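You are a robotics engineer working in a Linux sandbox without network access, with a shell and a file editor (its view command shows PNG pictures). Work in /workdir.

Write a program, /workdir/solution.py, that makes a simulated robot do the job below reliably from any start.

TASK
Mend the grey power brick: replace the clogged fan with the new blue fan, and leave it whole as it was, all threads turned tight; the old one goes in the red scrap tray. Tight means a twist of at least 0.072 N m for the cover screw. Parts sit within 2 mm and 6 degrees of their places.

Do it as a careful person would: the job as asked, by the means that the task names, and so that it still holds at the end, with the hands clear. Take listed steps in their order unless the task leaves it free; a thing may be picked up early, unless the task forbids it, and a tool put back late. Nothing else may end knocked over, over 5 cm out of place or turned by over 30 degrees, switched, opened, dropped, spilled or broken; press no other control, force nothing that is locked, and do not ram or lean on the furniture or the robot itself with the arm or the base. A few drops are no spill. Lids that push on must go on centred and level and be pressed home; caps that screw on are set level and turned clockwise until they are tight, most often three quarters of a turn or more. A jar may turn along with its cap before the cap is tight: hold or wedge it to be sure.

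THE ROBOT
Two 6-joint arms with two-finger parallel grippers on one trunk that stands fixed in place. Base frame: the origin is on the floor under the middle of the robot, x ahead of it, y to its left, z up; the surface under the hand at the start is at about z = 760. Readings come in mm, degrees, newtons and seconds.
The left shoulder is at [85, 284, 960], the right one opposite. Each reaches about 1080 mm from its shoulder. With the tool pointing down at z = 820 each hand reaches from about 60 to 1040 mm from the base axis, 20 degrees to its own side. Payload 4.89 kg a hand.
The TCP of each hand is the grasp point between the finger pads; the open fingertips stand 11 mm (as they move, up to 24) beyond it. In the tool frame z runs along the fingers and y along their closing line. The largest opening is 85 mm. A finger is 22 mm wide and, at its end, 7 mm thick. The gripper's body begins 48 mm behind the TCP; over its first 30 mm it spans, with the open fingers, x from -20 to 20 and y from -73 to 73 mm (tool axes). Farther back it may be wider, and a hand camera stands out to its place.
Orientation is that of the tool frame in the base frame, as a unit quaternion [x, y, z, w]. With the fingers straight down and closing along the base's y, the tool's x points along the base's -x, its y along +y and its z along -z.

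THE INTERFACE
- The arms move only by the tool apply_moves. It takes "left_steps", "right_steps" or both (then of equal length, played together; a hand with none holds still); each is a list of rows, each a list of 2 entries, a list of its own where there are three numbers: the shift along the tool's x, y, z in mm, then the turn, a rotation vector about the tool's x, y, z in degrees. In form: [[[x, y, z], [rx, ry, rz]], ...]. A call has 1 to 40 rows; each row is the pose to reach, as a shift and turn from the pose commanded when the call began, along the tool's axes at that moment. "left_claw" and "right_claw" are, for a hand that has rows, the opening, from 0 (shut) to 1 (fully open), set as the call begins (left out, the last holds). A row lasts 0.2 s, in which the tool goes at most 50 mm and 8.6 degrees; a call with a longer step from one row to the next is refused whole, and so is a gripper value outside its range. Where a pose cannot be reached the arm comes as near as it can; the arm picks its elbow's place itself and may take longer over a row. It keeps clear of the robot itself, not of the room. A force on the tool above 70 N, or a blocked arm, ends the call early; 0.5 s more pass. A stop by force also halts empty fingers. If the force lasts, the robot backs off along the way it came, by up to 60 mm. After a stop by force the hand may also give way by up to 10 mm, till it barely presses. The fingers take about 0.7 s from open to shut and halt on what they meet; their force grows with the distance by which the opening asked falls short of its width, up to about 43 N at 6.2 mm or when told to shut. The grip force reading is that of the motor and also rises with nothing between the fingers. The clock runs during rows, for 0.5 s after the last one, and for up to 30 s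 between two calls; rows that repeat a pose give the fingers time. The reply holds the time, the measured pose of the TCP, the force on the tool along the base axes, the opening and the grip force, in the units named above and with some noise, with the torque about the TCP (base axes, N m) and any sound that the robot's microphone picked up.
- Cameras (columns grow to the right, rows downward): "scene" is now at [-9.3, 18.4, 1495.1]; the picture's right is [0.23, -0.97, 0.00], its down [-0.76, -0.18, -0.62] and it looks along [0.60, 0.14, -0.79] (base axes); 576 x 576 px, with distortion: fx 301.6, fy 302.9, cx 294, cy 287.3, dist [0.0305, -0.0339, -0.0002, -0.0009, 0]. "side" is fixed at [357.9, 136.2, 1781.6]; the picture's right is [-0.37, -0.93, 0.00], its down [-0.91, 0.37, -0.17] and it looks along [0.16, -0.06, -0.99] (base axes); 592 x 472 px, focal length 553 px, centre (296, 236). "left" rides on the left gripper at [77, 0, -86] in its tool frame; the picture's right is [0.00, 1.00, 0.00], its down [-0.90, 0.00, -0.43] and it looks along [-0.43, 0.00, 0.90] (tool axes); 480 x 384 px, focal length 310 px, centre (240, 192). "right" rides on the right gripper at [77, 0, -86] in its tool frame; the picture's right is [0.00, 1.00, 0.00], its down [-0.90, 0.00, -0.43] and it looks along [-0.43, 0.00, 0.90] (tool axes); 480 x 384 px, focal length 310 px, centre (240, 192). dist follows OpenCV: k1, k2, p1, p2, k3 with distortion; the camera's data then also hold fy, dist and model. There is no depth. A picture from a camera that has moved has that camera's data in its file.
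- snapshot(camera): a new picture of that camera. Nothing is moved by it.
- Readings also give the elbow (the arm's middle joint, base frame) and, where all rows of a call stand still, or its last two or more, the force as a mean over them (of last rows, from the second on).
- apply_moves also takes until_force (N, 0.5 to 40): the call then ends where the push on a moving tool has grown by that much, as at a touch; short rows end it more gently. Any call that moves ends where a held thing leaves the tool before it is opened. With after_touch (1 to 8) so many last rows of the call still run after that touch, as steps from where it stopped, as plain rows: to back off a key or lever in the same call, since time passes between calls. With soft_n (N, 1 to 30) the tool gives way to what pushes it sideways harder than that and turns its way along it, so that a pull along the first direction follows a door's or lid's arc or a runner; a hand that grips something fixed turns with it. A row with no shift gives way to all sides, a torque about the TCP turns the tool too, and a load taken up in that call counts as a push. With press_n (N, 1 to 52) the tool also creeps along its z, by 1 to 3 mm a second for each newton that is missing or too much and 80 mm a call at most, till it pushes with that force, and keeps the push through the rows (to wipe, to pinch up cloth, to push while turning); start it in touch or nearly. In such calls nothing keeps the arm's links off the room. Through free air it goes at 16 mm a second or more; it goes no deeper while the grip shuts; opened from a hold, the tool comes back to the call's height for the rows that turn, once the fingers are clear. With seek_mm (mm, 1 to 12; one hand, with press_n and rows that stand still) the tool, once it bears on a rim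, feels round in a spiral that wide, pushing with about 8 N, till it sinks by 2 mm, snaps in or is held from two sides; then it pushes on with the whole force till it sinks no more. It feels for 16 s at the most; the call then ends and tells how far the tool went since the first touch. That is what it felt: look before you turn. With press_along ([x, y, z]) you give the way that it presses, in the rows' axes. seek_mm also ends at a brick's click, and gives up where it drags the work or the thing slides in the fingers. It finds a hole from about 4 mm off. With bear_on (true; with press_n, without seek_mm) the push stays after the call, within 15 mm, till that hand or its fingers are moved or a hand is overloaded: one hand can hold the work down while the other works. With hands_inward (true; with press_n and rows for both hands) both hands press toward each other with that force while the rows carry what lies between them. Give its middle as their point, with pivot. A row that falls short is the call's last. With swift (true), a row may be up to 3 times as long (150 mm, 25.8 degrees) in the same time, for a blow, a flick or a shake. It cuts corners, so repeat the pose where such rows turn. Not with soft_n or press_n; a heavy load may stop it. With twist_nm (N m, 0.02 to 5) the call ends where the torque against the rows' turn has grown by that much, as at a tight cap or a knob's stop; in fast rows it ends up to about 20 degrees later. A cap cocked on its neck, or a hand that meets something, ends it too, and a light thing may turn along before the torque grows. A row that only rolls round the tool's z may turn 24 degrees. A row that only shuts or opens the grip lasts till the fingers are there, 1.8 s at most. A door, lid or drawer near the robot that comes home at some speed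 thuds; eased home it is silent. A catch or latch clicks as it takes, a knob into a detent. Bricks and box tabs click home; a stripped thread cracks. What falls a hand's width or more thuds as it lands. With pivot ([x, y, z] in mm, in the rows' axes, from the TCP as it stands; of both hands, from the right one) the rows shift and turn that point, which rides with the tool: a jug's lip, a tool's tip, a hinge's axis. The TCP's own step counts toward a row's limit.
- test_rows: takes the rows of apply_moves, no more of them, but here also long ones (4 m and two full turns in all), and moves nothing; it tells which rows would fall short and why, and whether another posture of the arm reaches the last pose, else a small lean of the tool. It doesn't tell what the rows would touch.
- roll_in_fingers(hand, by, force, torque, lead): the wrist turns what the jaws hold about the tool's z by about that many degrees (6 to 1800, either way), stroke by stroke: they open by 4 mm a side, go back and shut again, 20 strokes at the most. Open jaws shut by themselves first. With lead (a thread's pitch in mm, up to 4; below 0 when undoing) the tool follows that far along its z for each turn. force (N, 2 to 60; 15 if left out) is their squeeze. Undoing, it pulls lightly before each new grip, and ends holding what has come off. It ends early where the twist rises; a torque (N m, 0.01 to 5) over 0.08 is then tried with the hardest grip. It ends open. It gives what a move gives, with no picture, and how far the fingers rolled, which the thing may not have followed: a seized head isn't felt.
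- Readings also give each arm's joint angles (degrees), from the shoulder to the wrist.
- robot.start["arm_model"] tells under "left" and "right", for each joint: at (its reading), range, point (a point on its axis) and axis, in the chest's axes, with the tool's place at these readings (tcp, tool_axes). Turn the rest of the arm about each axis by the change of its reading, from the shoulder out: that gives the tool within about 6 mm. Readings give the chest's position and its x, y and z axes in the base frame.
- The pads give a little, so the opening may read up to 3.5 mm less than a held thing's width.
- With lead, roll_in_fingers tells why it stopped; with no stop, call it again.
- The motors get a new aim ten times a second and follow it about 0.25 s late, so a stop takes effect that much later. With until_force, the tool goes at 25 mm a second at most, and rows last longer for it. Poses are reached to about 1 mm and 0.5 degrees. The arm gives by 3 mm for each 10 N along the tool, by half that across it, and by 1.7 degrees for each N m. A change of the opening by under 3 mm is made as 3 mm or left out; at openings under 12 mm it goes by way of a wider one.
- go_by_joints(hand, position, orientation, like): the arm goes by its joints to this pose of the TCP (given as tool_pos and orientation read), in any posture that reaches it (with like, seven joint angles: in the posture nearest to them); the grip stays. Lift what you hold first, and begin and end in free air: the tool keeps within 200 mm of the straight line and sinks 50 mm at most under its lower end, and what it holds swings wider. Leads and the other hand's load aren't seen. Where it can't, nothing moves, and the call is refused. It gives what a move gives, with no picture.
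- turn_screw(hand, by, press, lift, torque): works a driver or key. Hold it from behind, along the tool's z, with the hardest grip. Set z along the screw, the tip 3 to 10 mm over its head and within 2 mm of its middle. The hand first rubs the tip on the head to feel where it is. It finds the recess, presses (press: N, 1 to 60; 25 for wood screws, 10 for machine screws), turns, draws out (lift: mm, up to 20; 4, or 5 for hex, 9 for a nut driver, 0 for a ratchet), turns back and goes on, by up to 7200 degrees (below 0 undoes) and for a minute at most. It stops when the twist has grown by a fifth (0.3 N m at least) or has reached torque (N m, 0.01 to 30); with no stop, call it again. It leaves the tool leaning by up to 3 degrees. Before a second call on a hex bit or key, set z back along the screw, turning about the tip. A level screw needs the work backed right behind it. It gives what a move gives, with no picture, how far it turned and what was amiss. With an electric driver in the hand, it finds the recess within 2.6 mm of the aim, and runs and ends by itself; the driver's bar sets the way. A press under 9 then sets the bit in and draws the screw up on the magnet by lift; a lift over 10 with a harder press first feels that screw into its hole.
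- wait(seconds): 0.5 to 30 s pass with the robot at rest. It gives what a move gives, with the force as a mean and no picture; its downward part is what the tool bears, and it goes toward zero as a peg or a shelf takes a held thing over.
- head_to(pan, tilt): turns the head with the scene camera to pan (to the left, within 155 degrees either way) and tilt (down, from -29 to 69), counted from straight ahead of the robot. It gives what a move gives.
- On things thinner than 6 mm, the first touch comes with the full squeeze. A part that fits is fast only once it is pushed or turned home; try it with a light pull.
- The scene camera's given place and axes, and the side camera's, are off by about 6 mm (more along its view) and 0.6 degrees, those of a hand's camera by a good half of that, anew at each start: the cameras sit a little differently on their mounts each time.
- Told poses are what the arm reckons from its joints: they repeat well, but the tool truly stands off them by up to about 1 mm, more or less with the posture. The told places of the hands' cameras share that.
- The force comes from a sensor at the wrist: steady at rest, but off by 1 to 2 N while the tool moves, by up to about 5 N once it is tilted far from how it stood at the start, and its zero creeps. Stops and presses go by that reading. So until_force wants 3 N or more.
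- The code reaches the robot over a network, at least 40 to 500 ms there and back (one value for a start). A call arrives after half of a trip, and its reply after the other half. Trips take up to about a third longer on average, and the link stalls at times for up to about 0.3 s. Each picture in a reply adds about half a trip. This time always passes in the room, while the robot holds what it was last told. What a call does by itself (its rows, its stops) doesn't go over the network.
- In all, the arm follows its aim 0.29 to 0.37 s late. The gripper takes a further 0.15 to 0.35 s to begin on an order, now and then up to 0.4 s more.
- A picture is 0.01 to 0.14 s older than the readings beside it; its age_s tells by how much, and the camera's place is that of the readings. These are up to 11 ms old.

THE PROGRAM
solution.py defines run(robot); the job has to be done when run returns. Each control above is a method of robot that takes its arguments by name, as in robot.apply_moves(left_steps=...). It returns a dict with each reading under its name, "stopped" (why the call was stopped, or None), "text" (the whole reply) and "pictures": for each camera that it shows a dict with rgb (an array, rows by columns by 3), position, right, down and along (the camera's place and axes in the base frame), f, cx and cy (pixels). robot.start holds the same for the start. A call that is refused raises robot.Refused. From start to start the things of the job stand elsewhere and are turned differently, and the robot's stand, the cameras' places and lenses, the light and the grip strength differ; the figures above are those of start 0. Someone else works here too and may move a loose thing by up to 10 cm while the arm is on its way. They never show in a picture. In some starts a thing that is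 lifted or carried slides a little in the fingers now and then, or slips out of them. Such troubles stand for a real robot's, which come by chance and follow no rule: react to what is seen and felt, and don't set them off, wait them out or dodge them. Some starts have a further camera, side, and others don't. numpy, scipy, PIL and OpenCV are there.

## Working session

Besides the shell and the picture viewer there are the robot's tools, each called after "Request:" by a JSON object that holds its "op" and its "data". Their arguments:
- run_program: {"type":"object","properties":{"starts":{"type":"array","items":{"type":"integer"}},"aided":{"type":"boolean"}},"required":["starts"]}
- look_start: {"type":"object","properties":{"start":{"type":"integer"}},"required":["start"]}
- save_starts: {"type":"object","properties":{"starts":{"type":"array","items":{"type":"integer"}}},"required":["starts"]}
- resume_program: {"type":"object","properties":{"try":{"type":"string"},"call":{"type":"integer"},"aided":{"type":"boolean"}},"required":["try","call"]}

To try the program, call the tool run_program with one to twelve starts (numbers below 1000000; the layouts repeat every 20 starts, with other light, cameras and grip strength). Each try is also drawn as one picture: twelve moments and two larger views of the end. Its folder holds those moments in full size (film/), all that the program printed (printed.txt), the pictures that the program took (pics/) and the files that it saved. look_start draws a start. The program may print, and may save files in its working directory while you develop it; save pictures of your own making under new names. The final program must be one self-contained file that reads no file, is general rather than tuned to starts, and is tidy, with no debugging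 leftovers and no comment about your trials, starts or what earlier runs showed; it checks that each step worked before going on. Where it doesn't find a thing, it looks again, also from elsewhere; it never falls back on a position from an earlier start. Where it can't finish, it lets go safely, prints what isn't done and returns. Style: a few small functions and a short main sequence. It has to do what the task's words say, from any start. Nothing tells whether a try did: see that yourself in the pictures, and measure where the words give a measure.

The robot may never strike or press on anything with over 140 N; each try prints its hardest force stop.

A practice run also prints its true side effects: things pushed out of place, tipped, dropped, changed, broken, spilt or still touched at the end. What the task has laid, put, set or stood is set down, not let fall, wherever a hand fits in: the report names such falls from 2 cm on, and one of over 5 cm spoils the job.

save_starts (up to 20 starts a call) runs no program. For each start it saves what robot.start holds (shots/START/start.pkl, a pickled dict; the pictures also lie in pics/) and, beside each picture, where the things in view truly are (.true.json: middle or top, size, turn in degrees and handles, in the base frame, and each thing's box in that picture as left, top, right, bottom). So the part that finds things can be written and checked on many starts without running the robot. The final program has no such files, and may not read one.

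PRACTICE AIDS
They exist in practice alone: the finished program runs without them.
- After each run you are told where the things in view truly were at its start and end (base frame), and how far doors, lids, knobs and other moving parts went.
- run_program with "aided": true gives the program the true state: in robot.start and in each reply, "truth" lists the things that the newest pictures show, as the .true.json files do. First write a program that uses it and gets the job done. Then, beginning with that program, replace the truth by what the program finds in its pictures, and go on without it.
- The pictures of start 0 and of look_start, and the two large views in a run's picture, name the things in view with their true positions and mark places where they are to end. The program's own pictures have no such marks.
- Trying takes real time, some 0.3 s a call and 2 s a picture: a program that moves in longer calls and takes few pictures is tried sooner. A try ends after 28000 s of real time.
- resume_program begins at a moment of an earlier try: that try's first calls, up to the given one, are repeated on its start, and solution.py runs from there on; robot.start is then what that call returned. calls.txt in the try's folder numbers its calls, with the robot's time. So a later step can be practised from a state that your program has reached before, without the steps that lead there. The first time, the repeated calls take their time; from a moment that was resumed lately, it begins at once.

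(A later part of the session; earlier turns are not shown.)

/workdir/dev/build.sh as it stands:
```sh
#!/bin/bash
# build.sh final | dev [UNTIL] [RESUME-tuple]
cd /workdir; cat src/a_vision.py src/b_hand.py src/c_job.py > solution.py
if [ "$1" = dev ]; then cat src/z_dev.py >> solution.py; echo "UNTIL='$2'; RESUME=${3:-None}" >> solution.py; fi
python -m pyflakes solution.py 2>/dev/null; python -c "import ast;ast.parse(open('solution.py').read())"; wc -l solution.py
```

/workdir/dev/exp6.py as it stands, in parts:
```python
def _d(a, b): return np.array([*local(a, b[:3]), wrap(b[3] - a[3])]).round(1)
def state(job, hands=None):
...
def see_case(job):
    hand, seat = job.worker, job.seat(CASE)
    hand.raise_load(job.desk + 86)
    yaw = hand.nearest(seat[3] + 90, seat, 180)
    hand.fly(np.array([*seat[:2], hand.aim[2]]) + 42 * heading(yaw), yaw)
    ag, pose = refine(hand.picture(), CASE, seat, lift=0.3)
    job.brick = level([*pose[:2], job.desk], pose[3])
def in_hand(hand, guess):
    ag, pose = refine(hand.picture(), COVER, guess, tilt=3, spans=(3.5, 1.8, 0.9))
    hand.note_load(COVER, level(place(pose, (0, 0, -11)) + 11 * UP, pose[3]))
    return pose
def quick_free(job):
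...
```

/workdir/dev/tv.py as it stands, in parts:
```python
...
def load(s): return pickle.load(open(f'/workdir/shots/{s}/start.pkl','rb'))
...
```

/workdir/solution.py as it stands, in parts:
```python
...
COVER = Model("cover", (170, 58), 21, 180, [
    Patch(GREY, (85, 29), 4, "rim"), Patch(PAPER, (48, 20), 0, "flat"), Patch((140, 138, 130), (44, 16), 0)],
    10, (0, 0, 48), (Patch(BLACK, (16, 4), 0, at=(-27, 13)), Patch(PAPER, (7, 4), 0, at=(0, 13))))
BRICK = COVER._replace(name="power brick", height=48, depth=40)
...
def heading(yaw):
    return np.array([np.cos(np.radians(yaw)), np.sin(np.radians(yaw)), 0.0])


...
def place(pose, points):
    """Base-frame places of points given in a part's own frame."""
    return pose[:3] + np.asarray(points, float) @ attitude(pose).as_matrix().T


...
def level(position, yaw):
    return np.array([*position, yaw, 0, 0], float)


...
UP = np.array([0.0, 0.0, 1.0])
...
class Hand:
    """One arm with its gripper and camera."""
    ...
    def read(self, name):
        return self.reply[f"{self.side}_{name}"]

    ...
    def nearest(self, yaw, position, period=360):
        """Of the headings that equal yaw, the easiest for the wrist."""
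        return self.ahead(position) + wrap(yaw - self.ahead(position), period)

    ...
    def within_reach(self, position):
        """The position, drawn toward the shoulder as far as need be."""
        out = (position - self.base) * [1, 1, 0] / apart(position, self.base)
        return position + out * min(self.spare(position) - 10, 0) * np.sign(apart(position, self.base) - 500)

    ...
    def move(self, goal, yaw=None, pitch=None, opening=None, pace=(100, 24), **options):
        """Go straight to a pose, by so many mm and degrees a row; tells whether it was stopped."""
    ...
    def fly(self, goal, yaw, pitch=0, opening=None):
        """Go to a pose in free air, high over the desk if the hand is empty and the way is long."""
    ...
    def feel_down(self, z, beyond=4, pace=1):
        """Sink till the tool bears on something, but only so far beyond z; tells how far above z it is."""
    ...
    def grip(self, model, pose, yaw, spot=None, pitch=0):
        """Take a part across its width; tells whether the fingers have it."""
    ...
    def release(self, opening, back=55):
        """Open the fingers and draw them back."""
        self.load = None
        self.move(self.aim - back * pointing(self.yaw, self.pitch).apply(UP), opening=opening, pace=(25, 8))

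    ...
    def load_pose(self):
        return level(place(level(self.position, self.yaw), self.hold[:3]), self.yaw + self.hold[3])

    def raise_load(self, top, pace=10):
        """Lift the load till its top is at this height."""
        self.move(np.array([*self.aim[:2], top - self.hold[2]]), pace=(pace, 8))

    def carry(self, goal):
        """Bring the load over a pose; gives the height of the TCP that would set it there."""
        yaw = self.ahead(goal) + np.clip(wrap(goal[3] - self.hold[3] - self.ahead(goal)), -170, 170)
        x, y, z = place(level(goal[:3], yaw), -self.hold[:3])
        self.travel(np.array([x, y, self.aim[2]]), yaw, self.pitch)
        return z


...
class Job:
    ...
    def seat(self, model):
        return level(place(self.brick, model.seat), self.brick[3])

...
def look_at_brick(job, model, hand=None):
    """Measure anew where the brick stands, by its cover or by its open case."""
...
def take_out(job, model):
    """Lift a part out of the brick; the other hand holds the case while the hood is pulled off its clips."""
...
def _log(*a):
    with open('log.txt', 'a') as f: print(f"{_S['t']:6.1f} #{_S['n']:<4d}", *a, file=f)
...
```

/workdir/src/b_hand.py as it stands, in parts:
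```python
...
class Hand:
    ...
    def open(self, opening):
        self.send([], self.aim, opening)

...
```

```bash
cd /workdir; cat src/b_hand.py; cat src/z_dev.py
```

```text
# ---------------------------------------------------------------- moving

UP = np.array([0.0, 0.0, 1.0])
DESK, HIGH = 760, 1050      # roughly the desk's height, and a height that clears what stands on it


class Trouble(Exception):
    """A step could not be done."""


class Slipped(Exception):
    """A part has left the fingers; the argument is where it was last."""


def pointing(yaw, pitch=0):
    """Fingers down, the hand's camera looking toward yaw; a negative pitch leans the tips that way."""
    return Rotation.from_euler("ZY", [yaw, 180 + pitch], degrees=True)


def finger_length(opening):
    """How far the fingertips stand beyond the TCP."""
    return np.sqrt(57.15 ** 2 - (opening / 2 - 5.5) ** 2) - 32.9


class Hand:
    """One arm with its gripper and camera."""

    def __init__(self, robot, side):
        self.robot, self.side, self.sign = robot, side, 1 if side == "left" else -1
        self.base = np.add(robot.start["chest position"], robot.start["arm_model"][side]["point"][0])
        self.reply, self.heard = robot.start, ""
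        self.aim, self.pitch = self.position, 0
        self.mount, self.other = np.zeros(6), None
        self.load, self.hold = None, None       # the model of the part held, and its pose in the hand
        self.tare = 0                           # the force that was read before it was taken

    def read(self, name):
        return self.reply[f"{self.side}_{name}"]

    @property
    def position(self):
        return np.array(self.read("tool_pos"), float)

    @property
    def force(self):
        return self.read("contact_force")[2]

    @property
    def yaw(self):
        """The heading, counted on through the wrist's whole range."""
        joints = self.read("joint angles")
        across = Rotation.from_quat(self.read("orientation")).apply([0, 1, 0])
        rough = self.sign * (joints[6] - joints[0])
        return rough + wrap(np.degrees(np.arctan2(-across[0], across[1])) - rough)

    def picture(self):
        if self.load:
            self.reply = self.robot.wait(seconds=0.5)
        return remount(self.robot.snapshot(camera=self.side)["pictures"][self.side], self.mount)

    def ahead(self, position):
        """The heading with the wrist in the middle of its range."""
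        x, y = position[:2] - self.base[:2]
        return np.degrees(np.arctan2(y, x) + self.sign * np.arcsin(134 / np.hypot(x, y)))

    def nearest(self, yaw, position, period=360):
        """Of the headings that equal yaw, the easiest for the wrist."""
        return self.ahead(position) + wrap(yaw - self.ahead(position), period)

    def strain(self, yaw, position):
        """How far this heading turns the wrist; it goes to 175."""
        return abs(wrap(yaw - self.ahead(position)))

    def spare(self, position, yaw=0, pitch=0):
        """How much farther from the shoulder, or nearer to it, the tool could go."""
        wrist = position - 242 * pointing(yaw, pitch).apply(UP)
        limit = np.hypot(np.sqrt(817 ** 2 - (wrist[..., 2] - self.base[2]) ** 2) + 100, 134)
        return np.minimum(limit - apart(wrist, self.base), apart(wrist, self.base) - 260)

    def within_reach(self, position):
        """The position, drawn toward the shoulder as far as need be."""
        out = (position - self.base) * [1, 1, 0] / apart(position, self.base)
        return position + out * min(self.spare(position) - 10, 0) * np.sign(apart(position, self.base) - 500)

    def send(self, rows, goal, opening=None, **options):
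        """Play rows that end at goal, after setting the opening; tells whether they were stopped."""
        if opening is not None:
            rows, options[f"{self.side}_claw"] = [np.zeros((2, 3)), *rows], opening / 85
        options[f"{self.side}_steps"] = np.array(rows, float).tolist()
        last = self.load and self.load_pose()
        self.reply = self.robot.apply_moves(**options)
        self.heard += str(self.reply.get("heard", ""))
        stopped = self.reply["stopped"] is not None
        adrift = stopped or "press_n" in options or np.linalg.norm(self.position - goal) > 3
        trust = 1 if adrift else min(0.3 + np.linalg.norm(goal - self.aim) / 300, 1)
        self.aim = goal + trust * (self.position - goal)
        if self.load and (self.read("opening") < self.load.size[1] - 8 or "left the tool" in self.reply["text"]):
            now, self.load = self.load_pose(), None
            raise Slipped(now + (last - now) * min(25 / (apart(last, now) + 1), 0.5))
        return stopped

    def move(self, goal, yaw=None, pitch=None, opening=None, pace=(100, 24), **options):
        """Go straight to a pose, by so many mm and degrees a row; tells whether it was stopped."""
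        first, start = self.yaw, Rotation.from_quat(self.read("orientation"))
        turn = 0 if yaw is None else yaw - first
        self.pitch = self.pitch if pitch is None else pitch
        shift = start.inv().apply(goal - self.aim)
        lean = (pointing(first, self.pitch).inv() * start).as_rotvec(degrees=True)
        need = np.array([np.linalg.norm(shift), abs(turn) + np.linalg.norm(lean)])
        count = int(np.clip(np.ceil((need / pace).max()), 1, 38))
        rows = []
        for share in np.arange(1, count + 1) / count:
            target = pointing(first + share * turn, self.pitch) * Rotation.from_rotvec((1 - share) * lean, degrees=True)
            rows.append((share * shift, (start.inv() * target).as_rotvec(degrees=True)))
        if (need / count > (48, 8.4)).any():
            rows, options["swift"] = rows + rows[-1:], True
        return self.send(rows, goal, opening, **options)

    def open(self, opening):
        self.send([], self.aim, opening)

    def roll(self, by, sink, pace, **options):
        """Shut the fingers and turn them clockwise; tells whether they were stopped."""
        count = int(np.ceil(abs(by) / pace))
        rows = [np.array([sink * UP, by * UP]) * row / count for row in range(1, count + 1)]
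        return self.send(rows, self.aim - sink * UP, 0, **options)

    def fly(self, goal, yaw, pitch=0, opening=None):
        """Go to a pose in free air, high over the desk if the hand is empty and the way is long."""
        if self.load is None and apart(goal, self.aim) > 200:
            if self.aim[2] < HIGH - 20:
                self.move(self.within_reach(np.array([*self.aim[:2], HIGH])))
            self.move(self.within_reach(np.array([*goal[:2], max(goal[2], HIGH)])), yaw, pitch)
        for _ in range(3):
            if self.move(goal, yaw, pitch, opening, (30, 12) if self.load else (100, 24)):
                break
            if np.linalg.norm(self.position - goal) < 4 and abs(self.yaw - yaw) < 3:
                return
        raise Trouble(f"the {self.side} arm is blocked")

    def give_way(self, target):
        """Draw the empty hand back to its own side of a place."""
        x, y = target[:2] - self.base[:2]
        aside = self.base + 340 * heading(np.degrees(np.arctan2(y, x)) + 75 * self.sign) + 140 * UP
        if self.load is None and apart(aside, self.aim) > 170:
            self.fly(aside, self.ahead(aside))

    def travel(self, goal, yaw, pitch=0, opening=None):
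        self.other.give_way(goal)
        self.fly(goal, yaw, pitch, opening)

    def feel_down(self, z, beyond=4, pace=1):
        """Sink till the tool bears on something, but only so far beyond z; tells how far above z it is."""
        free, (x, y, _) = self.force, self.aim
        touched = self.aim[2] > z + 7 and self.move(np.array([x, y, z + 6]), pace=(5, 8), until_force=8)
        for _ in range(3):
            if touched and self.force > free - 1:
                break
            touched = self.move(np.array([x, y, z - beyond]), pace=(pace, 8), until_force=4)
            if not touched:
                break
        return self.position[2] - z

    def wiggle(self, along, across):
        """Run one small loop under a light push, so that the load finds its way into a seat."""
        rows = [[(along * np.sin(a + 1.6), across * np.sin(a), 0), (0, 0, across * np.sin(2 * a))]
                for a in np.linspace(0, 2 * np.pi, 14)]
        self.send(rows + [np.zeros((2, 3))] * 2, self.aim, press_n=3.5)

    def grip(self, model, pose, yaw, spot=None, pitch=0):
        """Take a part across its width; tells whether the fingers have it."""
        width = model.size[1]
        spot = pose[:3] + (finger_length(width) - model.depth) * UP if spot is None else spot
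        self.travel(spot - 55 * pointing(yaw, pitch).apply(UP), yaw, pitch, width + 14)
        self.tare = self.force
        if not self.move(spot, yaw, pace=(5, 8), until_force=8):
            self.open(0)
            if -4.5 < self.read("opening") - width < 2:
                self.note_load(model, pose)
                return True
        self.release(width + 14)
        return False

    def release(self, opening, back=55):
        """Open the fingers and draw them back."""
        self.load = None
        self.move(self.aim - back * pointing(self.yaw, self.pitch).apply(UP), opening=opening, pace=(25, 8))

    def note_load(self, model, pose):
        self.load = model
        self.hold = level(local(level(self.position, self.yaw), pose[:3]), pose[3] - self.yaw)

    def load_pose(self):
        return level(place(level(self.position, self.yaw), self.hold[:3]), self.yaw + self.hold[3])

    def raise_load(self, top, pace=10):
        """Lift the load till its top is at this height."""
        self.move(np.array([*self.aim[:2], top - self.hold[2]]), pace=(pace, 8))

    def carry(self, goal):
        """Bring the load over a pose; gives the height of the TCP that would set it there."""
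        yaw = self.ahead(goal) + np.clip(wrap(goal[3] - self.hold[3] - self.ahead(goal)), -170, 170)
        x, y, z = place(level(goal[:3], yaw), -self.hold[:3])
        self.travel(np.array([x, y, self.aim[2]]), yaw, self.pitch)
        return z


# ---- DEV ----
import os as _os, time as _time, pickle as _pickle, traceback as _tb
np.set_printoptions(precision=2, suppress=True, linewidth=200)
_S = {'t': 0, 'n': 0, 'truth': {}, 'T0': _time.time()}
def _log(*a):
    with open('log.txt', 'a') as f: print(f"{_S['t']:6.1f} #{_S['n']:<4d}", *a, file=f)
class _Robot:
    def __init__(s, r): s.r, s.start, s.Refused = r, r.start, r.Refused
    def __getattr__(s, name):
        def call(**kw):
            r = getattr(s.r, name)(**kw); _S['n'] += 1
            _S['t'] = r.get('time_s', _S['t'])
            if r.get('truth'): _S['truth'] = r['truth']
            if name == 'snapshot': _log('    pic', kw['camera'], sorted(_os.listdir('pics'))[-1] if _os.path.isdir('pics') else '')
            if name == 'apply_moves':
                d = 'left' if 'left_steps' in kw else 'right'
                _log('    mv', d[0], len(kw[d + '_steps']), {k: round(v, 3) for k, v in kw.items() if 'steps' not in k} or '', r[d + '_tool_pos'], 'j7', r[d + '_joint angles'][6], 'F', r[d + '_contact_force'], 'Tz', r[d + '_torque'][2], 'op', r[d + '_opening'], 'gf', r[d + '_grasp_force'], r.get('heard', ''), (r['stopped'] or '')[:110])
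            return r
        return call
def _f(v):
    if isinstance(v, Model): return v.name
    if isinstance(v, Hand): return v.side
    if isinstance(v, (Job, dict, Screw)) or callable(v): return ''
    if isinstance(v, (tuple, list)): return '(' + ' '.join(filter(None, map(_f, v))) + ')'
    if isinstance(v, float): return f'{v:.2f}'
    return str(v)
def _wrap(fn, pre=''):
    def w(*a, **k):
        if _S.get('quiet'): return fn(*a, **k)
        _S['quiet'] = fn.__name__ in ('match_askew', 'calibrate')
        try: r = fn(*a, **k); _S['quiet'] = False
        except Exception as e:
            _log(pre + fn.__name__, _f(a), 'RAISED', repr(e)); raise
        _log(pre + fn.__name__, _f(a), k or '', '->', _f(r)); return r
    w.__name__ = fn.__name__
    return w
for _n in ('match', 'refine', 'calibrate', 'read_way_round', 'learn_mount'): globals()[_n] = _wrap(globals()[_n], '  ')
for _n in ('locate', 'search', 'free_spot', 'pick_up', 'take_out', 'rescue', 'drag_clear', 'match_askew', 'put_aside', 'put_in_tray', 'measure_load', 'put_on_seat', 'fan_sits', 'cover_sits', 'lower_cover', 'work_in', 'press_hood', 'shift_brick', 'comes_up', 'stands_twist', 'undo_screw', 'tighten_screw'):
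    if _n in globals(): globals()[_n] = _wrap(globals()[_n])
Screw.comes_up = _wrap(Screw.comes_up)
for _n in ('carry', 'grip', 'feel_down', 'wiggle'): setattr(Hand, _n, _wrap(getattr(Hand, _n)))
def _truth():
    return ' | '.join(f"{t['name'][-9:]} {t['centre']} {t['yaw']} {t['tilt']}" for t in _S['truth'] if 'yaw' in t and 'centre' in t and any(k in t['name'] for k in ('cover', 'brick', 'fan', 'hood', 'duct', 'tray')))
def _screw(hand):
    T = _S['truth']; b = [t for t in T if t['name'] == 'grey power brick']; sc = [t for t in T if t['name'] == 'cover screw']
    if not b or not sc: return None
    t = min(sc, key=lambda t: apart(np.array(t['centre']), hand.position)); return wrap(t['yaw'] - b[0]['yaw']), b[0]['yaw']
_stroke = Screw.stroke
def _stroke2(self, by, *a, **k):
    hand = self.hand
    if not hasattr(self, 'catch'): self.catch = _screw(hand)
    r = _stroke(self, by, *a, **k); n = _screw(hand)
    if n and self.catch: _log('SCREW' if self.way > 0 else 'UNDO', by, k, r, 'turned', round(165 - hand.read('joint angles')[6] * hand.sign), 'past', wrap(self.catch[0] - n[0]), 'brick', n[1], 'Tz', hand.read('torque')[2], 'gf', hand.read('grasp_force'), 'z', round(hand.position[2] - self.spot[2], 1), hand.reply.get('heard', ''))
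    return r
Screw.stroke = _stroke2
def _save(job, name):
    d = {k: v for k, v in job.__dict__.items() if k not in ('robot', 'hands', 'worker', 'map')}
    d['_worker'] = job.worker and job.worker.side; d['_mounts'] = [h.mount for h in job.hands]
    d['_map'] = job.map and job.map.__dict__; d['_start'] = {k: v for k, v in job.robot.start.items() if k != 'truth'}
    _pickle.dump(d, open(f'state_{name}.pkl', 'wb'))
    if job.map: cv2.imwrite(f'map_{name}.png', np.uint8(job.map.bare[::-1]) * 255)
EXP = None
def run(robot):
    if EXP: exec(open(EXP).read(), globals())
    robot = _Robot(robot); steps = list(STEPS)
    if RESUME:
        import glob as _g
        now = robot.wait(seconds=0.5); c = []
        for f in _g.glob('/workdir/runs/' + RESUME[0] + '/log.txt'):
            c += [(abs(now['time_s'] - 0.8 - float(l.split()[0])), f) for l in open(f) if '===== ' + RESUME[1] in l]
        print('resume', min(c)); d = _pickle.load(open(min(c)[1][:-7] + f'state_{RESUME[1]}.pkl', 'rb')); robot.start = d.pop('_start')
    job = Job(robot)
    if RESUME:
        for h, m in zip(job.hands, d.pop('_mounts')): h.mount, h.reply = m, now; h.aim = h.position
        job.worker = job.hands[d.pop('_worker') == 'right']; job.map = DeskMap([], np.zeros(3)); job.map.__dict__ = d.pop('_map'); job.__dict__.update(d)
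        steps = steps[[s.__name__ for s in steps].index(RESUME[1]):]
    try:
        for step in steps:
            if step.__name__ == UNTIL: break
            _save(job, step.__name__); _log('=====', step.__name__, f"real {_time.time() - _S['T0']:.0f}", _truth())
            step(job)
        print('done', _S['t'], f"real {_time.time() - _S['T0']:.0f}")
    except Exception as e:
        print('FAILED in', step.__name__, _S['t'], repr(e)[:200]); _log(_tb.format_exc())
    clear_hands(job); _log('===== end', _truth())
```

View /workdir/start0/pics/000_side.png

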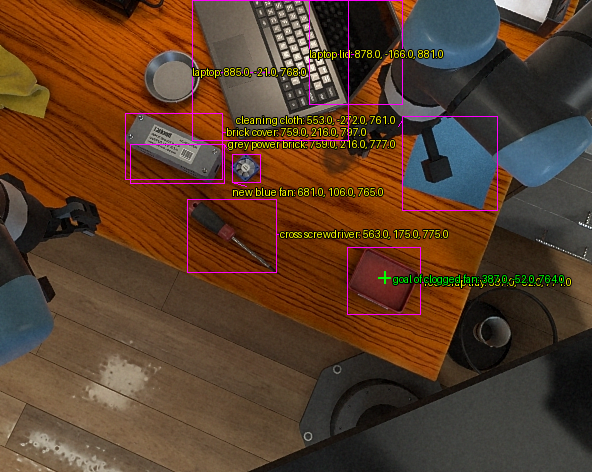

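```bash
cd /workdir; cat src/a_vision.py; python - <<'E'
import json,glob
f=sorted(glob.glob('shots/0/pics/*side*.true.json'))
print(f)
for t in json.load(open(f[0])) if f else []: print(str(t)[:200])
E
```

```text
"""Replace the clogged fan of the grey power brick. Lengths are in mm, angles in degrees.

A part's pose is [x, y, z, yaw, pitch, roll] of the middle of its top face.
"""
from collections import namedtuple
from contextlib import suppress
from itertools import product

import cv2
import numpy as np
from scipy.optimize import least_squares
from scipy.spatial.transform import Rotation

# ---------------------------------------------------------------- the parts

# A rounded rectangle on a part's top. Its edge is "flat" (seen from all sides), "rim" or "hole"
# (true only where the wall below it faces away from the camera) or None (too vague to measure).
Patch = namedtuple("Patch", "colour half corner edge at", defaults=(None, (0, 0)))
# period: the turn after which it looks alike; depth: how far below its top the fingertips grip;
# seat: where its top belongs, from the middle of the brick's foot, with x toward the fan's end;
# text: an inked and a blank patch that tell which way round it lies.
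Model = namedtuple("Model", "name size height period patches depth seat text", defaults=(None,) * 3)

WOOD, GREY, PAPER = (140, 60, 8), (112, 114, 116), (178, 175, 162)
DARK, BLACK = (38, 38, 38), (14, 14, 16)
SCREWS = [(76, 20), (-76, -20), (76, -20), (-76, 20)]


def disc(colour, radius, edge=None, at=(0, 0)):
    return Patch(colour, (radius, radius), radius, edge, at)


def fan_model(name, frame, blades):
    holes = [disc(BLACK, 1.9, "flat", at) for at in product((16, -16), repeat=2)]
    patches = [Patch(frame, (20, 20), 3, "rim"), disc(blades, 17.5), disc(PAPER, 7.85, "flat"), *holes]
    text = Patch(BLACK, (4.5, 1), 0, at=(0, 2)), Patch(PAPER, (2.5, 0.5), 0, at=(0, 5.3))
    return Model(name, (40, 40), 10, 90, patches, 8.7, (35.5, 0, 40), text)


COVER = Model("cover", (170, 58), 21, 180, [
    Patch(GREY, (85, 29), 4, "rim"), Patch(PAPER, (48, 20), 0, "flat"), Patch((140, 138, 130), (44, 16), 0)],
    10, (0, 0, 48), (Patch(BLACK, (16, 4), 0, at=(-27, 13)), Patch(PAPER, (7, 4), 0, at=(0, 13))))
BRICK = COVER._replace(name="power brick", height=48, depth=40)
CASE = Model("open case", (170, 58), 29.7, 360, [
    Patch(GREY, (85, 29), 4, "rim"), Patch((35, 38, 35), (82, 26), 1.5, "flat"),
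    Patch((140, 115, 30), (11, 14), 2, at=(-8, 0)), disc(PAPER, 7, at=(-40, -8)),
    *[disc(GREY, 5.3, "flat", at) for at in SCREWS], *[disc(BLACK, 2.5, "flat", at) for at in SCREWS]],
    seat=(0, 0, 29.7))
HOOD = Model("fan hood", (78, 45), 8.5, 360, [
    Patch(DARK, (9, 15), 0, "rim", (-30, 0)), Patch(DARK, (22.9, 22.6), 1.5, "rim"),
    disc((100, 42, 8), 15.8, "hole")], 6.5, (36.3, 0, 44.6))
OLD_FAN = fan_model("clogged fan", (45, 42, 38), (62, 52, 42))
NEW_FAN = fan_model("new fan", (28, 55, 118), (105, 105, 110))
TRAY = Model("scrap tray", (110, 85), 22, 180, [Patch((118, 37, 34), (55, 42.5), 6)])


# ---------------------------------------------------------------- seeing

def wrap(angle, period=360):
    return (angle + period / 2) % period - period / 2


def heading(yaw):
    return np.array([np.cos(np.radians(yaw)), np.sin(np.radians(yaw)), 0.0])


def attitude(pose):
    return Rotation.from_euler("ZYX", pose[3:], degrees=True)


def place(pose, points):
    """Base-frame places of points given in a part's own frame."""
    return pose[:3] + np.asarray(points, float) @ attitude(pose).as_matrix().T


def local(pose, points):
    """Base-frame points in a part's own frame."""
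    return (points - pose[:3]) @ attitude(pose).as_matrix()


def level(position, yaw):
    return np.array([*position, yaw, 0, 0], float)


def apart(a, b):
    """The distance on the desk's plane."""
    return np.hypot(a[..., 0] - b[..., 0], a[..., 1] - b[..., 1])


def best_of(fits):
    return max(fits, key=lambda fit: fit[0])


def project(picture, points):
    offset = points - picture["position"]
    depth = np.maximum(offset @ picture["along"], 1.0)
    x, y = offset @ picture["right"] / depth, offset @ picture["down"] / depth
    if "dist" in picture:
        k1, k2, p1, p2, k3 = picture["dist"]
        r2 = np.minimum(x * x + y * y, 2.2)
        gain = 1 + r2 * (k1 + r2 * (k2 + r2 * k3))
        x, y = (x * gain + 2 * p1 * x * y + p2 * (r2 + 2 * x * x),
                y * gain + p1 * (r2 + 2 * y * y) + 2 * p2 * x * y)
    return np.stack([picture["cx"] + picture["f"] * x,
                     picture["cy"] + picture.get("fy", picture["f"]) * y], -1)


def remount(picture, mount):
    """The picture with its camera shifted and turned by mount, along the camera's own axes."""
    axes = np.column_stack([picture["right"], picture["down"], picture["along"]])
    right, down, along = (axes @ Rotation.from_rotvec(mount[3:], degrees=True).as_matrix()).T
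    return dict(picture, position=picture["position"] + axes @ mount[:3],
                right=right, down=down, along=along)


def colours(picture, points):
    """The colours seen at these points; mid grey outside the picture."""
    pixels = project(picture, points).astype(np.float32)
    return cv2.remap(np.float32(picture["rgb"]), pixels[..., 0], pixels[..., 1], cv2.INTER_CUBIC,
                     borderValue=(70, 60, 50)).clip(0, 255)


def grid(half_x, half_y, step):
    nx, ny = round(half_x / step), round(half_y / step)
    x, y = np.meshgrid(np.arange(-nx, nx + 1) * step, np.arange(-ny, ny + 1) * step)
    return np.stack([x, y, np.zeros(x.shape)], -1)


def features(rgb):
    """Two tints and a brightness that depend little on the light."""
    red, green, blue = np.moveaxis(np.asarray(rgb, np.float32), -1, 0)
    total = red + green + blue + 20
    return np.stack([(red - blue) / total, 1.6 * (green - blue) / total - 0.4 * (red - blue) / total,
                     0.45 * np.log(total)], -1)


def inside(patch, points):
    """How deep the points lie inside the patch."""
    q = np.abs(points[..., :2] - patch.at) - patch.half + patch.corner
    return patch.corner - np.linalg.norm(np.maximum(q, 0), axis=-1) - np.minimum(q.max(-1), 0)


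def paint(model, points, blur):
    rgb = np.zeros(points.shape) + WOOD
    for patch in model.patches:
        rgb += (patch.colour - rgb) * np.clip(0.5 + inside(patch, points) / blur, 0, 1)[..., None]
    return rgb


def match(picture, model, around, radius, swing=180):
    """The best likeness of the model within radius and swing of a pose: (score, pose)."""
    step = model.size[1] / 30 + np.linalg.norm(around[:3] - picture["position"]) / picture["f"] / 2
    half = np.array(model.size) / 2 + 4 + model.size[1] / 13
    pattern = features(paint(model, grid(*half, step), 2 * step))
    tint = pattern.mean((0, 1))
    pattern -= tint
    reach = radius + np.hypot(*half)
    view = features(colours(picture, around[:3] + grid(reach, reach, step)))
    size = 2 * np.round((half + radius) / step).astype(int) + 1
    rows, columns = pattern.shape[:2]
    swing, turn = min(swing, model.period / 2), min(np.degrees(1.6 * step / half.max()), 11)
    best = (-1.0, around)
    for yaw in around[3] + np.linspace(-swing, swing, 2 * int(np.ceil(swing / turn)) + 1):
        axes = np.column_stack([heading(yaw), heading(yaw + 90)])[:2]
        warp = np.column_stack([axes, len(view) // 2 - axes @ (size // 2)])
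        turned = cv2.warpAffine(view, warp, tuple(size), flags=cv2.INTER_LINEAR | cv2.WARP_INVERSE_MAP,
                                borderMode=cv2.BORDER_REPLICATE)
        shared = cv2.matchTemplate(turned, pattern, cv2.TM_CCORR) / (rows * columns)
        mean, square = (cv2.blur(a, (columns, rows))[rows // 2:-(rows // 2), columns // 2:-(columns // 2)]
                        for a in (turned, turned ** 2))
        spread = (square - mean ** 2).sum(-1) + (pattern ** 2).sum(-1).mean()
        score = 2 * shared / (spread + ((mean - tint)[..., :2] ** 2).sum(-1))
        _, top, _, where = cv2.minMaxLoc(score)
        if top > best[0]:
            shift = axes @ (np.array(where) - np.array(score.shape[::-1]) // 2) * step
            best = (top, level([*(around[:2] + shift), around[2]], yaw))
    return best


def outline(model):
    """Points along the model's edges, with normals, colour steps and the side their wall faces."""
    points, normals, walls = [], [], []
    for patch in model.patches:
        if patch.edge is None:
            continue
        straight = np.array(patch.half) - patch.corner
        arc = int(np.ceil(patch.corner * 1.5)) if patch.corner == min(patch.half) else 0
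        for side in range(4):
            out, along = heading(90 * side), heading(90 * side + 90)
            middle, length = np.array([*patch.at, 0]), straight[(side + 1) % 2]
            spots = [(out * patch.half[side % 2] + along * t, out)
                     for t in np.arange(1 - length, length, 2.0)]
            spots += [(heading(a) * patch.corner, heading(a))
                      for a in 90 * (side + np.arange(arc) / max(arc, 1))]
            points += [middle + spot for spot, _ in spots]
            normals += [normal for _, normal in spots]
            walls += [{"flat": 0, "rim": 1, "hole": -1}[patch.edge]] * len(spots)
    points, normals, walls = np.array(points), np.array(normals), np.array(walls)
    steps = paint(model, points + 0.7 * normals, 0.1) - paint(model, points - 0.7 * normals, 0.1)
    contrast = np.linalg.norm(steps, axis=1)
    keep = contrast > 25
    return points[keep], normals[keep], steps[keep] / contrast[keep, None], walls[keep]


def trace(picture, model, pose, span):
    """Find the model's edges within span of where the pose puts them.

    Gives the model's points, their pixels, the directions across the edges there (toward the
    brighter side) and the number of points that were looked for.
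    """
    points, normals, steps, walls = outline(model)
    spots, across = place(pose, points), attitude(pose).apply(normals)
    rays = spots - picture["position"]
    away = (across * rays).sum(1) / np.linalg.norm(rays, axis=1)
    pixels = project(picture, spots)
    keep = (walls * away >= -0.01) & (pixels > 3).all(1)
    keep &= (pixels < np.array(picture["rgb"].shape[1::-1]) - 4).all(1)
    if keep.sum() < 12:
        return points[:0], pixels[:0], pixels[:0], len(points)
    points, spots, across, steps, pixels = (a[keep] for a in (points, spots, across, steps, pixels))
    pace = np.median(np.linalg.norm(rays, axis=1)) / picture["f"] / 2
    offsets = np.arange(-np.ceil(span / pace) - 2, np.ceil(span / pace) + 3) * pace
    profile = (colours(picture, spots[:, None] + offsets[:, None] * across[:, None]) * steps[:, None]).sum(-1)
    slope = cv2.GaussianBlur(np.gradient(profile, axis=1), (0, 0), 1.2, sigmaY=0.01)
    peak = (slope * (1 - 0.4 * (offsets / offsets[-1]) ** 2))[:, 1:-1].argmax(1) + 1
    before, top, after = (slope[np.arange(len(slope)), peak + i] for i in (-1, 0, 1))
    shift = offsets[peak] + pace * np.clip(0.5 * (after - before) / (2 * top - before - after + 1e-6), -1, 1)
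    tangent = project(picture, spots + np.cross([0, 0, 0.1], across)) - pixels
    facing = tangent[:, ::-1] * [1, -1] / np.linalg.norm(tangent, axis=1)[:, None]
    facing *= np.where(steps.sum(1) > 0, 1, -1)[:, None]
    found = (top > 1.5) & (top >= np.maximum(before, after))
    return points[found], project(picture, spots + shift[:, None] * across)[found], facing[found], keep.sum()


def misfit(picture, edges, pose, bleed):
    """Pixels between traced and modelled edges; bright areas may bleed over dark ones."""
    points, pixels, facing, _ = edges
    return ((project(picture, place(pose, points)) - pixels) * facing).sum(1) - bleed


def refine(picture, model, pose, lift=3.0, tilt=0.0, spans=(7, 7, 3.5, 1.8, 0.9)):
    """Fit the pose to the edges; its height may give by about lift, its level by about tilt.

    Gives the share of the edges that agree, and the pose.
    """
    give = np.array([30, 30, lift, 30, tilt + 1e-3, tilt + 1e-3, 0.3])
    change = np.zeros(7)
    for span in spans:
        edges = trace(picture, model, pose + (change * give)[:6], span)
        if len(edges[0]) < 12:
            return 0.0, pose

        def errors(c):
            return np.append(misfit(picture, edges, pose + (c * give)[:6], c[6] * give[6]), 0.5 * c)
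        change = least_squares(errors, change, loss="cauchy", f_scale=0.5 * span, x_scale="jac").x
    return (np.abs(errors(change)[:-7]) < 0.7).sum() / edges[3], pose + (change * give)[:6]


def measure(picture, model, guess, radius=30, swing=180):
    """The exact pose of a level part near the guess, or None; the camera may sit off along its view."""
    fits = []
    for rise in (0, 8, -8):
        score, pose = match(picture, model, guess + [0, 0, rise, 0, 0, 0], radius, swing)
        agreement, pose = refine(picture, model, pose)
        if min(score, agreement) > 0.3 and score + agreement > 0.9 and abs(pose[2] - guess[2]) < 16:
            fits.append((agreement, pose))
            if agreement > 0.7:
                break
    return best_of(fits)[1] if fits else None


def calibrate(pictures, model, pose):
    """The mount that makes one hand's pictures of a part agree best: (agreement, mount)."""
    traced = []
    for picture in pictures:
        own = measure(picture, model, pose, 18, 4)
        own = refine(picture, model, pose if own is None else own, tilt=0.5, spans=(1.8, 0.9))[1]
        traced.append(trace(picture, model, own, 0.9))

    def errors(c):
        moved = pose + [c[6], c[7], 0, c[8], 0, 0]
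        return np.concatenate([misfit(remount(picture, c[:6]), edges, moved, c[9])
                               for picture, edges in zip(pictures, traced)] + [c[:3] / 10, c[3:6]])
    change = np.zeros(10)
    for scale in (5, 0.4):
        change = least_squares(errors, change, loss="cauchy", f_scale=scale).x
    return (np.abs(errors(change)[:-6]) < 0.7).sum() / sum(edges[3] for edges in traced), change[:6]


def read_way_round(picture, model, pose):
    """The pose turned so that the part's print reads along its x."""
    def ink(turned):
        inked, blank = (colours(picture, place(turned, grid(*patch.half, 0.5) + [*patch.at, 0])).mean()
                        for patch in model.text)
        return inked / blank
    return min((level(pose[:3], pose[3] + turn) for turn in range(0, 360, model.period)), key=ink)


def match_askew(picture, model, guess):
    """The best fit of a part that may lie tilted and higher than the guess: (agreement, pose)."""
    fits = []
    for rise in range(0, 50, 12):
        pose = match(picture, model, level(guess[:3] + [0, 0, rise], guess[3]), 80, 50)[1]
        fits += [refine(picture, model, pose + [0, 0, 0, 0, *tilts], lift=10, tilt=10, spans=(5, 2.5, 1.2))
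                 for tilts in ((0, 0), (18, 0), (-18, 0), (0, 22), (0, -22))]
    fits.sort(key=lambda fit: -fit[0])
    return best_of(refine(picture, model, pose, 10, 10, (3.5, 1.8, 0.9)) for _, pose in fits[:6])


def likenesses(picture, model, around):
    """The two places in a wide picture that look most like the model, as far as they do."""
    picture = dict(picture, rgb=picture["rgb"].copy())
    for _ in range(2):
        score, pose = match(picture, model, around, 750)
        if score < 0.48:
            return
        yield pose
        cover = project(picture, place(pose, grid(*np.array(model.size) * 0.6, 4))).reshape(-1, 2)
        cv2.fillConvexPoly(picture["rgb"], cv2.convexHull(np.int32(cover)), WOOD)


class DeskMap:
    """Where the desk is bare, from the hand's pictures; each spot is taken from the steepest view."""
    STEP = 4

    def __init__(self, pictures, middle):
        self.points = middle + grid(440, 440, self.STEP)
        self.bare = np.zeros(self.points.shape[:2], bool)
        nearest = np.full(self.bare.shape, np.inf)
        for picture in pictures:
            smooth = dict(picture, rgb=cv2.GaussianBlur(picture["rgb"], (0, 0), 1.5))
            red, green, blue = np.moveaxis(colours(smooth, self.points), -1, 0)
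            wood = (red - blue > 0.55 * (red + blue + 10)) & (abs(green - blue - 0.4 * (red - blue)) < 0.24 * (red - blue))
            column, row = np.moveaxis(project(picture, self.points) - [picture["cx"], picture["cy"]], -1, 0)
            clear_of_fingers = (abs(column) < 235) & (abs(row) < 188) & ((row < 40) | (abs(column) < 80))
            distance = np.where(clear_of_fingers, apart(self.points, picture["position"]), np.inf)
            self.bare, nearest = np.where(distance < nearest, wood, self.bare), np.minimum(distance, nearest)

    def mark(self, model, pose, bare):
        """Note that a part has left this pose, or has come to lie there."""
        within = abs(local(pose, self.points)[..., :2]) < np.array(model.size) / 2 + (10 if bare else 0)
        self.bare[within.all(-1)] = bare

    def room(self, points):
        """How far these points are from anything on the desk and from its edge."""
        distance = cv2.distanceTransform(np.uint8(self.bare), cv2.DIST_L2, 5) * self.STEP
        cells = np.float32(np.atleast_2d(points)[..., :2] - self.points[0, 0, :2]) / self.STEP
        return cv2.remap(distance, cells[..., 0], cells[..., 1], cv2.INTER_LINEAR)

    def room_round(self, model, yaw):
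        """The room that would be left round a part, for each spot of the map."""
        length, width = model.size
        spine = np.linspace(-0.5, 0.5, 5) * (length - width)
        return np.min([self.room(self.points + t * heading(yaw)) for t in spine], 0) - width / 2

    def best(self, merit):
        return self.points.reshape(-1, 3)[merit.argmax()]
['shots/0/pics/000_side.true.json']
time_s
things
```

```bash
cd /workdir; cat dev/exp6.py; cat dev/sum.py; cat dev/lg.sh
```

```text
def _d(a, b): return np.array([*local(a, b[:3]), wrap(b[3] - a[3])]).round(1)
def state(job, hands=None):
    T = {}
    for h in hands or job.hands:
        for t in job.robot.snapshot(camera=h.side).get('truth', []):
            if t['name'] in ('grey power brick', 'brick cover', 'cover screw'): T[t['name'], tuple(t['centre'])] = t
    T = list(T.values()); B = job.brick; hs = np.sign(np.cos(np.radians(job.worker.yaw - B[3])))
    sc = sorted([(*np.round(local(B, np.array(t['centre']))).astype(int).tolist(), t['tilt']) for t in T if t['name'] == 'cover screw'], key=lambda s: (s[0] > 0, s[1] > 0))
    ot = ' '.join('%s %d %d z%.0f y%d t%d' % (t['name'][-5:-4], *np.round(local(B, np.array(t['centre']))[:2]), t['centre'][2] - 760, round(wrap(t['yaw'] - B[3])), t['tilt']) for t in T if t['name'] != 'cover screw')
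    return sc, ot + ' ' + ' '.join('(%d %d %d t%d)' % s for s in sc)
def see_case(job):
    hand, seat = job.worker, job.seat(CASE)
    hand.raise_load(job.desk + 86)
    yaw = hand.nearest(seat[3] + 90, seat, 180)
    hand.fly(np.array([*seat[:2], hand.aim[2]]) + 42 * heading(yaw), yaw)
    ag, pose = refine(hand.picture(), CASE, seat, lift=0.3)
    job.brick = level([*pose[:2], job.desk], pose[3])
def in_hand(hand, guess):
    ag, pose = refine(hand.picture(), COVER, guess, tilt=3, spans=(3.5, 1.8, 0.9))
    hand.note_load(COVER, level(place(pose, (0, 0, -11)) + 11 * UP, pose[3]))
    return pose
def quick_free(job):
    hand = job.worker; look_at_brick(job, BRICK); n = []
    for corner in (SCREWS[0], SCREWS[2], SCREWS[1], SCREWS[3]):
        spot = place(job.seat(BRICK), (*corner, finger_length(15)))
        hand.move(np.array([*hand.aim[:2], spot[2] + 14]), opening=15); hand.move(spot + 14 * UP)
        gap = hand.feel_down(spot[2]); hand.move(spot + (gap + 0.5) * UP); hand.open(0)
        a = hand.aim; hand.move(a + 2.5 * UP); n.append(round(hand.tare - hand.force, 1)); hand.move(a); hand.open(15)
    hand.release(15, 25); return n

def to(hand, seat, dx, gap, tol=0.25, n=4, **kw):
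    for _ in range(n):
        e = local(seat, hand.load_pose()[:3]) - (dx, 0, gap)
        if abs(e[:2]).max() < tol and abs(e[2]) < 0.35: break
        x, y, z = place(level(place(seat, (dx, 0, gap)), hand.yaw), -hand.hold[:3])
        hand.move(np.array([x, y, z]), pace=(1, 8), **kw)
    return _d(seat, hand.load_pose())
def cycles(job):
    hand, holder = job.worker, job.worker.other
    Hand.give_way = lambda *a: None
    take_out(job, COVER)
    spot = holder.within_reach(place(job.brick, (220, 0, 200)))
    holder.fly(spot, holder.nearest(job.brick[3] + 180, spot), -25, opening=85)
    for k, d in enumerate(DS):
        see_case(job); seat = job.seat(COVER)
        hand.carry(seat); hand.raise_load(seat[2] + 16)
        pose = in_hand(hand, hand.load_pose()); hand.carry(level(place(seat, (d, 0, 0)), seat[3]))
        hand.raise_load(seat[2] + 7)
        to(hand, seat, d, 7)
        e = to(hand, seat, d, 3.5, n=1)
        _log('RESULT d', d, 'tilts', pose[4:].round(1), 'LAND', e, f"F {hand.force - hand.tare:.1f}", state(job, [holder])[1])
        e = to(hand, seat, 0, 3.5, n=3)
        _log('RESULT      SLID', e, f"F {hand.force - hand.tare:.1f}", state(job, [holder])[1])
        hand.move(hand.aim - 4 * UP, pace=(0.5, 8), until_force=4)
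        _log('RESULT      DOWN', _d(seat, hand.load_pose()), f"F {hand.force - hand.tare:.1f}", state(job, [holder])[1])
        hand.raise_load(job.desk + 66, pace=2)
        if hand.tare - hand.force > 3:
            _log('RESULT case came', hand.tare - hand.force); hand.feel_down(seat[2] - hand.hold[2]); hand.release(72)
            holder.fly(holder.aim + 100 * UP + 100 * heading(job.brick[3]), holder.yaw, -20); quick_free(job); take_out(job, COVER); holder.fly(spot, holder.yaw, -25)
STEPS = [survey, make_room, get_bearings, undo_screws, cycles]
import sys,glob,re
for f in sorted(glob.glob(f'runs/{int(sys.argv[1]):03d}_*/log.txt'),key=lambda f:int(f.split('start')[1].split('/')[0])):
    L=open(f).read().split('\n'); heads=[(l.split()[3][:6],float(l.split()[0])) for l in L if '=====' in l]
    past=[]; last=None
    for l in L:
        if ' SCREW ' in l: last=re.search(r'past (\S+)',l)[1][:-2]+('!' if ' True ' in l else '')
        if 'tighten_screw ' in l: past.append(last)
    gf=max([float(x) for x in re.findall(r'gf (\S+)',' '.join(L))] or [0])
    odd=[l[:7].strip()+':'+l.split()[2]+('('+l.split('(')[1][:9].strip()+')') for l in L if re.search(r'RAISED|rescue|drag_clear|(put_on_seat|sits_right|press_hood|put_in_tray|grip|learn_mount) .*False$|(locate|take_out|pick_up) .*None$',l) and '(' in l]
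    print(f.split('/')[1],'gf',gf,'t',heads[-1][1],'past',past,'wig',sum('wiggle' in l for l in L),'crack' if 'crack' in ' '.join(L) else '','thud' if 'thud' in ' '.join(L) else '',' '.join(odd))
#!/bin/bash
# lg.sh run_start t0 t1 [all]
awk -v a=$2 -v b=$3 '$1+0>=a && $1+0<=b' /workdir/runs/$1/log.txt | { if [ -z "$4" ]; then grep -vE '    mv|    pic|  match|  refine|UNDO|SCREW'; else grep -vE '  match'; fi; } | sed -E "s/ +/ /g; s/ 0\. 0\. \]/]/g; s/ -?0\. -?0\. \]/]/g; s/stopped in row/STOP/; s/\((left|right) hand\): the//; s/'//g; s/(left|right)_claw/claw/" | cut -c1-${W:-170}
```

```bash
cd /workdir; python - <<'E'
s=open('dev/exp6.py').read()
head=s[:s.index('def cycles')]
open('dev/lib1.py','w').write(head)
open('dev/exp7.py','w').write('''exec(open('/workdir/dev/lib1.py').read(), globals())
def cycles(job):
    hand, holder = job.worker, job.worker.other
    Hand.give_way = lambda *a: None
    take_out(job, COVER)
    spot = holder.within_reach(place(job.brick, (220, 0, 200)))
    holder.fly(spot, holder.nearest(job.brick[3] + 180, spot), -25, opening=85)
    def st(tag): _log('RESULT', tag, f"F {hand.force - hand.tare:.1f}", state(job, [holder])[1])
    for k, (d, how) in enumerate(DS):
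        see_case(job); seat = job.seat(COVER)
        hand.carry(seat); hand.raise_load(seat[2] + 16)
        pose = in_hand(hand, hand.load_pose()); hand.carry(level(place(seat, (0, d, 0)), seat[3]))
        hand.raise_load(seat[2] + 7)
        _log('RESULT d', d, how, 'tilts', pose[4:].round(1), _d(seat, hand.load_pose()))
        hand.raise_load(seat[2] + 3.2, pace=1); st('  landed %s' % _d(seat, hand.load_pose()))
        hand.load = None; hand.open(76); st('  released')
        a = hand.aim; side = heading(seat[3] + 90) * np.sign(d)
        if how == 'push':
            hand.move(a - 8.5 * side)
            for s in np.arange(9.5, 9.5 + abs(d) + 1, 1.0):
                hand.move(a - s * side); st('  pushed %.1f' % s)
            hand.move(a - abs(d) * side)
        else:
            hand.move(a - abs(d) * side - 28 * UP)
            hand.open(57); st('  squeezed'); hand.open(72); st('  opened')
        hand.release(72)
        if take_out2(job) is None:
            _log('RESULT case came')
            holder.fly(holder.aim + 100 * UP + 100 * heading(job.brick[3]), holder.yaw, -20); _log('RESULT FREED', quick_free(job)); take_out2(job); holder.fly(spot, holder.yaw, -25)
def take_out2(job):
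    hand = job.worker; look_at_brick(job, BRICK); seat = job.seat(COVER)
    hand.grip(COVER, seat, hand.nearest(seat[3], seat, 180)); hand.raise_load(job.desk + 69, pace=2)
    _log('RESULT   lifted', round(hand.tare - hand.force, 1))
    if hand.tare - hand.force < 3: return hand
    hand.feel_down(seat[2] - hand.hold[2]); hand.release(72)
STEPS = [survey, make_room, get_bearings, undo_screws, cycles]
''')
E
dev/build.sh dev "" "('051_*','cycles')"; echo "EXP='/workdir/dev/exp7.py'; DS=[(4,'push'),(4,'squeeze'),(-4,'squeeze')]" >> solution.py
```

```text
1220 solution.py
```

Request:
{"op": "resume_program", "data": {"try": "051_start14", "call": 132, "aided": true}}

```text
start 14: the program ran to its end; ended at 485 s after 149 calls; force stops 0; side effects: none; picture: runs/055_start14/film.png
truly, at the start (base frame, mm): grey power brick middle [706.0, 53.0, 777.0], turned -138.0 degrees; new blue fan middle [579.0, -47.0, 765.0], turned 113.0 degrees; brick cover middle [706.0, 53.0, 797.0], turned -138.0 degrees; cover screw middle [750.0, 118.0, 799.0], turned -138.0 degrees; cover screw middle [776.0, 88.0, 799.0], turned -138.0 degrees; cover screw middle [636.0, 18.0, 799.0], turned -138.0 degrees; cover screw middle [662.0, -12.0, 799.0], turned -138.0 degrees; scrap top [438.0, -80.0, 764.0], turned 125.0 degrees; cleaning cloth middle [623.0, -343.0, 761.0], its own corners [[611.0, -229.0, 761.0], [513.0, -352.0, 761.0], [633.0, -453.0, 761.0], [732.0, -330.0, 761.0]], 100% lying open; cross screwdriver middle [623.0, 115.0, 775.0], turned -149.0 degrees; laptop power button middle [796.0, -161.0, 769.0], slid to -0.0 (shut 0.0, open 2.0); red scrap tray middle [438.0, -80.0, 771.0], turned 125.0 degrees; pen middle [718.0, -435.0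, 765.0], turned -127.0 degrees; laptop lid middle [948.0, -237.0, 881.0], turned to 108.1 degrees (shut 0.0, open 125.0); stapler arm middle [819.0, -454.0, 801.0], turned to -0.0 degrees (shut 0.0, open 9.0); stapler middle [820.0, -453.0, 776.0], turned -123.0 degrees
truly, at the end (base frame, mm): grey power brick middle [709.0, 54.0, 777.0], turned -137.0 degrees; new blue fan middle [579.0, -47.0, 765.0], turned 113.0 degrees; brick cover middle [707.0, 51.0, 799.0], turned -137.0 degrees; cover screw middle [748.0, 117.0, 803.0], turned 84.0 degrees; cover screw middle [775.0, 88.0, 803.0], turned 4.0 degrees; cover screw middle [636.0, 20.0, 803.0], turned 128.0 degrees; cover screw middle [663.0, -15.0, 803.0], turned 79.0 degrees; scrap top [438.0, -80.0, 764.0], turned 125.0 degrees; cross screwdriver middle [623.0, 115.0, 775.0], turned -149.0 degrees; red scrap tray middle [438.0, -80.0, 771.0], turned 125.0 degrees; laptop power button middle [796.0, -161.0, 769.0], slid to -0.0 (shut 0.0, open 2.0); cleaning cloth middle [623.0, -343.0, 761.0], its own corners [[611.0, -229.0, 761.0], [513.0, -352.0, 761.0], [633.0, -453.0, 761.0], [732.0, -330.0, 761.0]], 100% lying open; parts dish middle [972.0, 103.0, 770.0], turned -135.0 degrees; laptop middle [956.0, -92.0, 768.0], turned 177.0 degrees; laptop lid middle [948.0, -237.0, 881.0], turned to 108.1 degrees (shut 0.0, open 125.0)
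truly, parts that move: laptop power button slides from 0 (shut) to 2 (open) mm: -0 at the start, -0 to -0 on the way, -0 at the end; laptop lid turns from 0 (shut) to 125 (open) degrees: 108.1 at the start, 108.1 to 108.1 on the way, 108.1 at the end; stapler arm turns from 0 (shut) to 9 (open) degrees: -0 at the start, -0 to -0 on the way, -0 at the end
resume (0.30000000000001137, '/workdir/runs/051_start14/log.txt')
done 477.1 real 338
```

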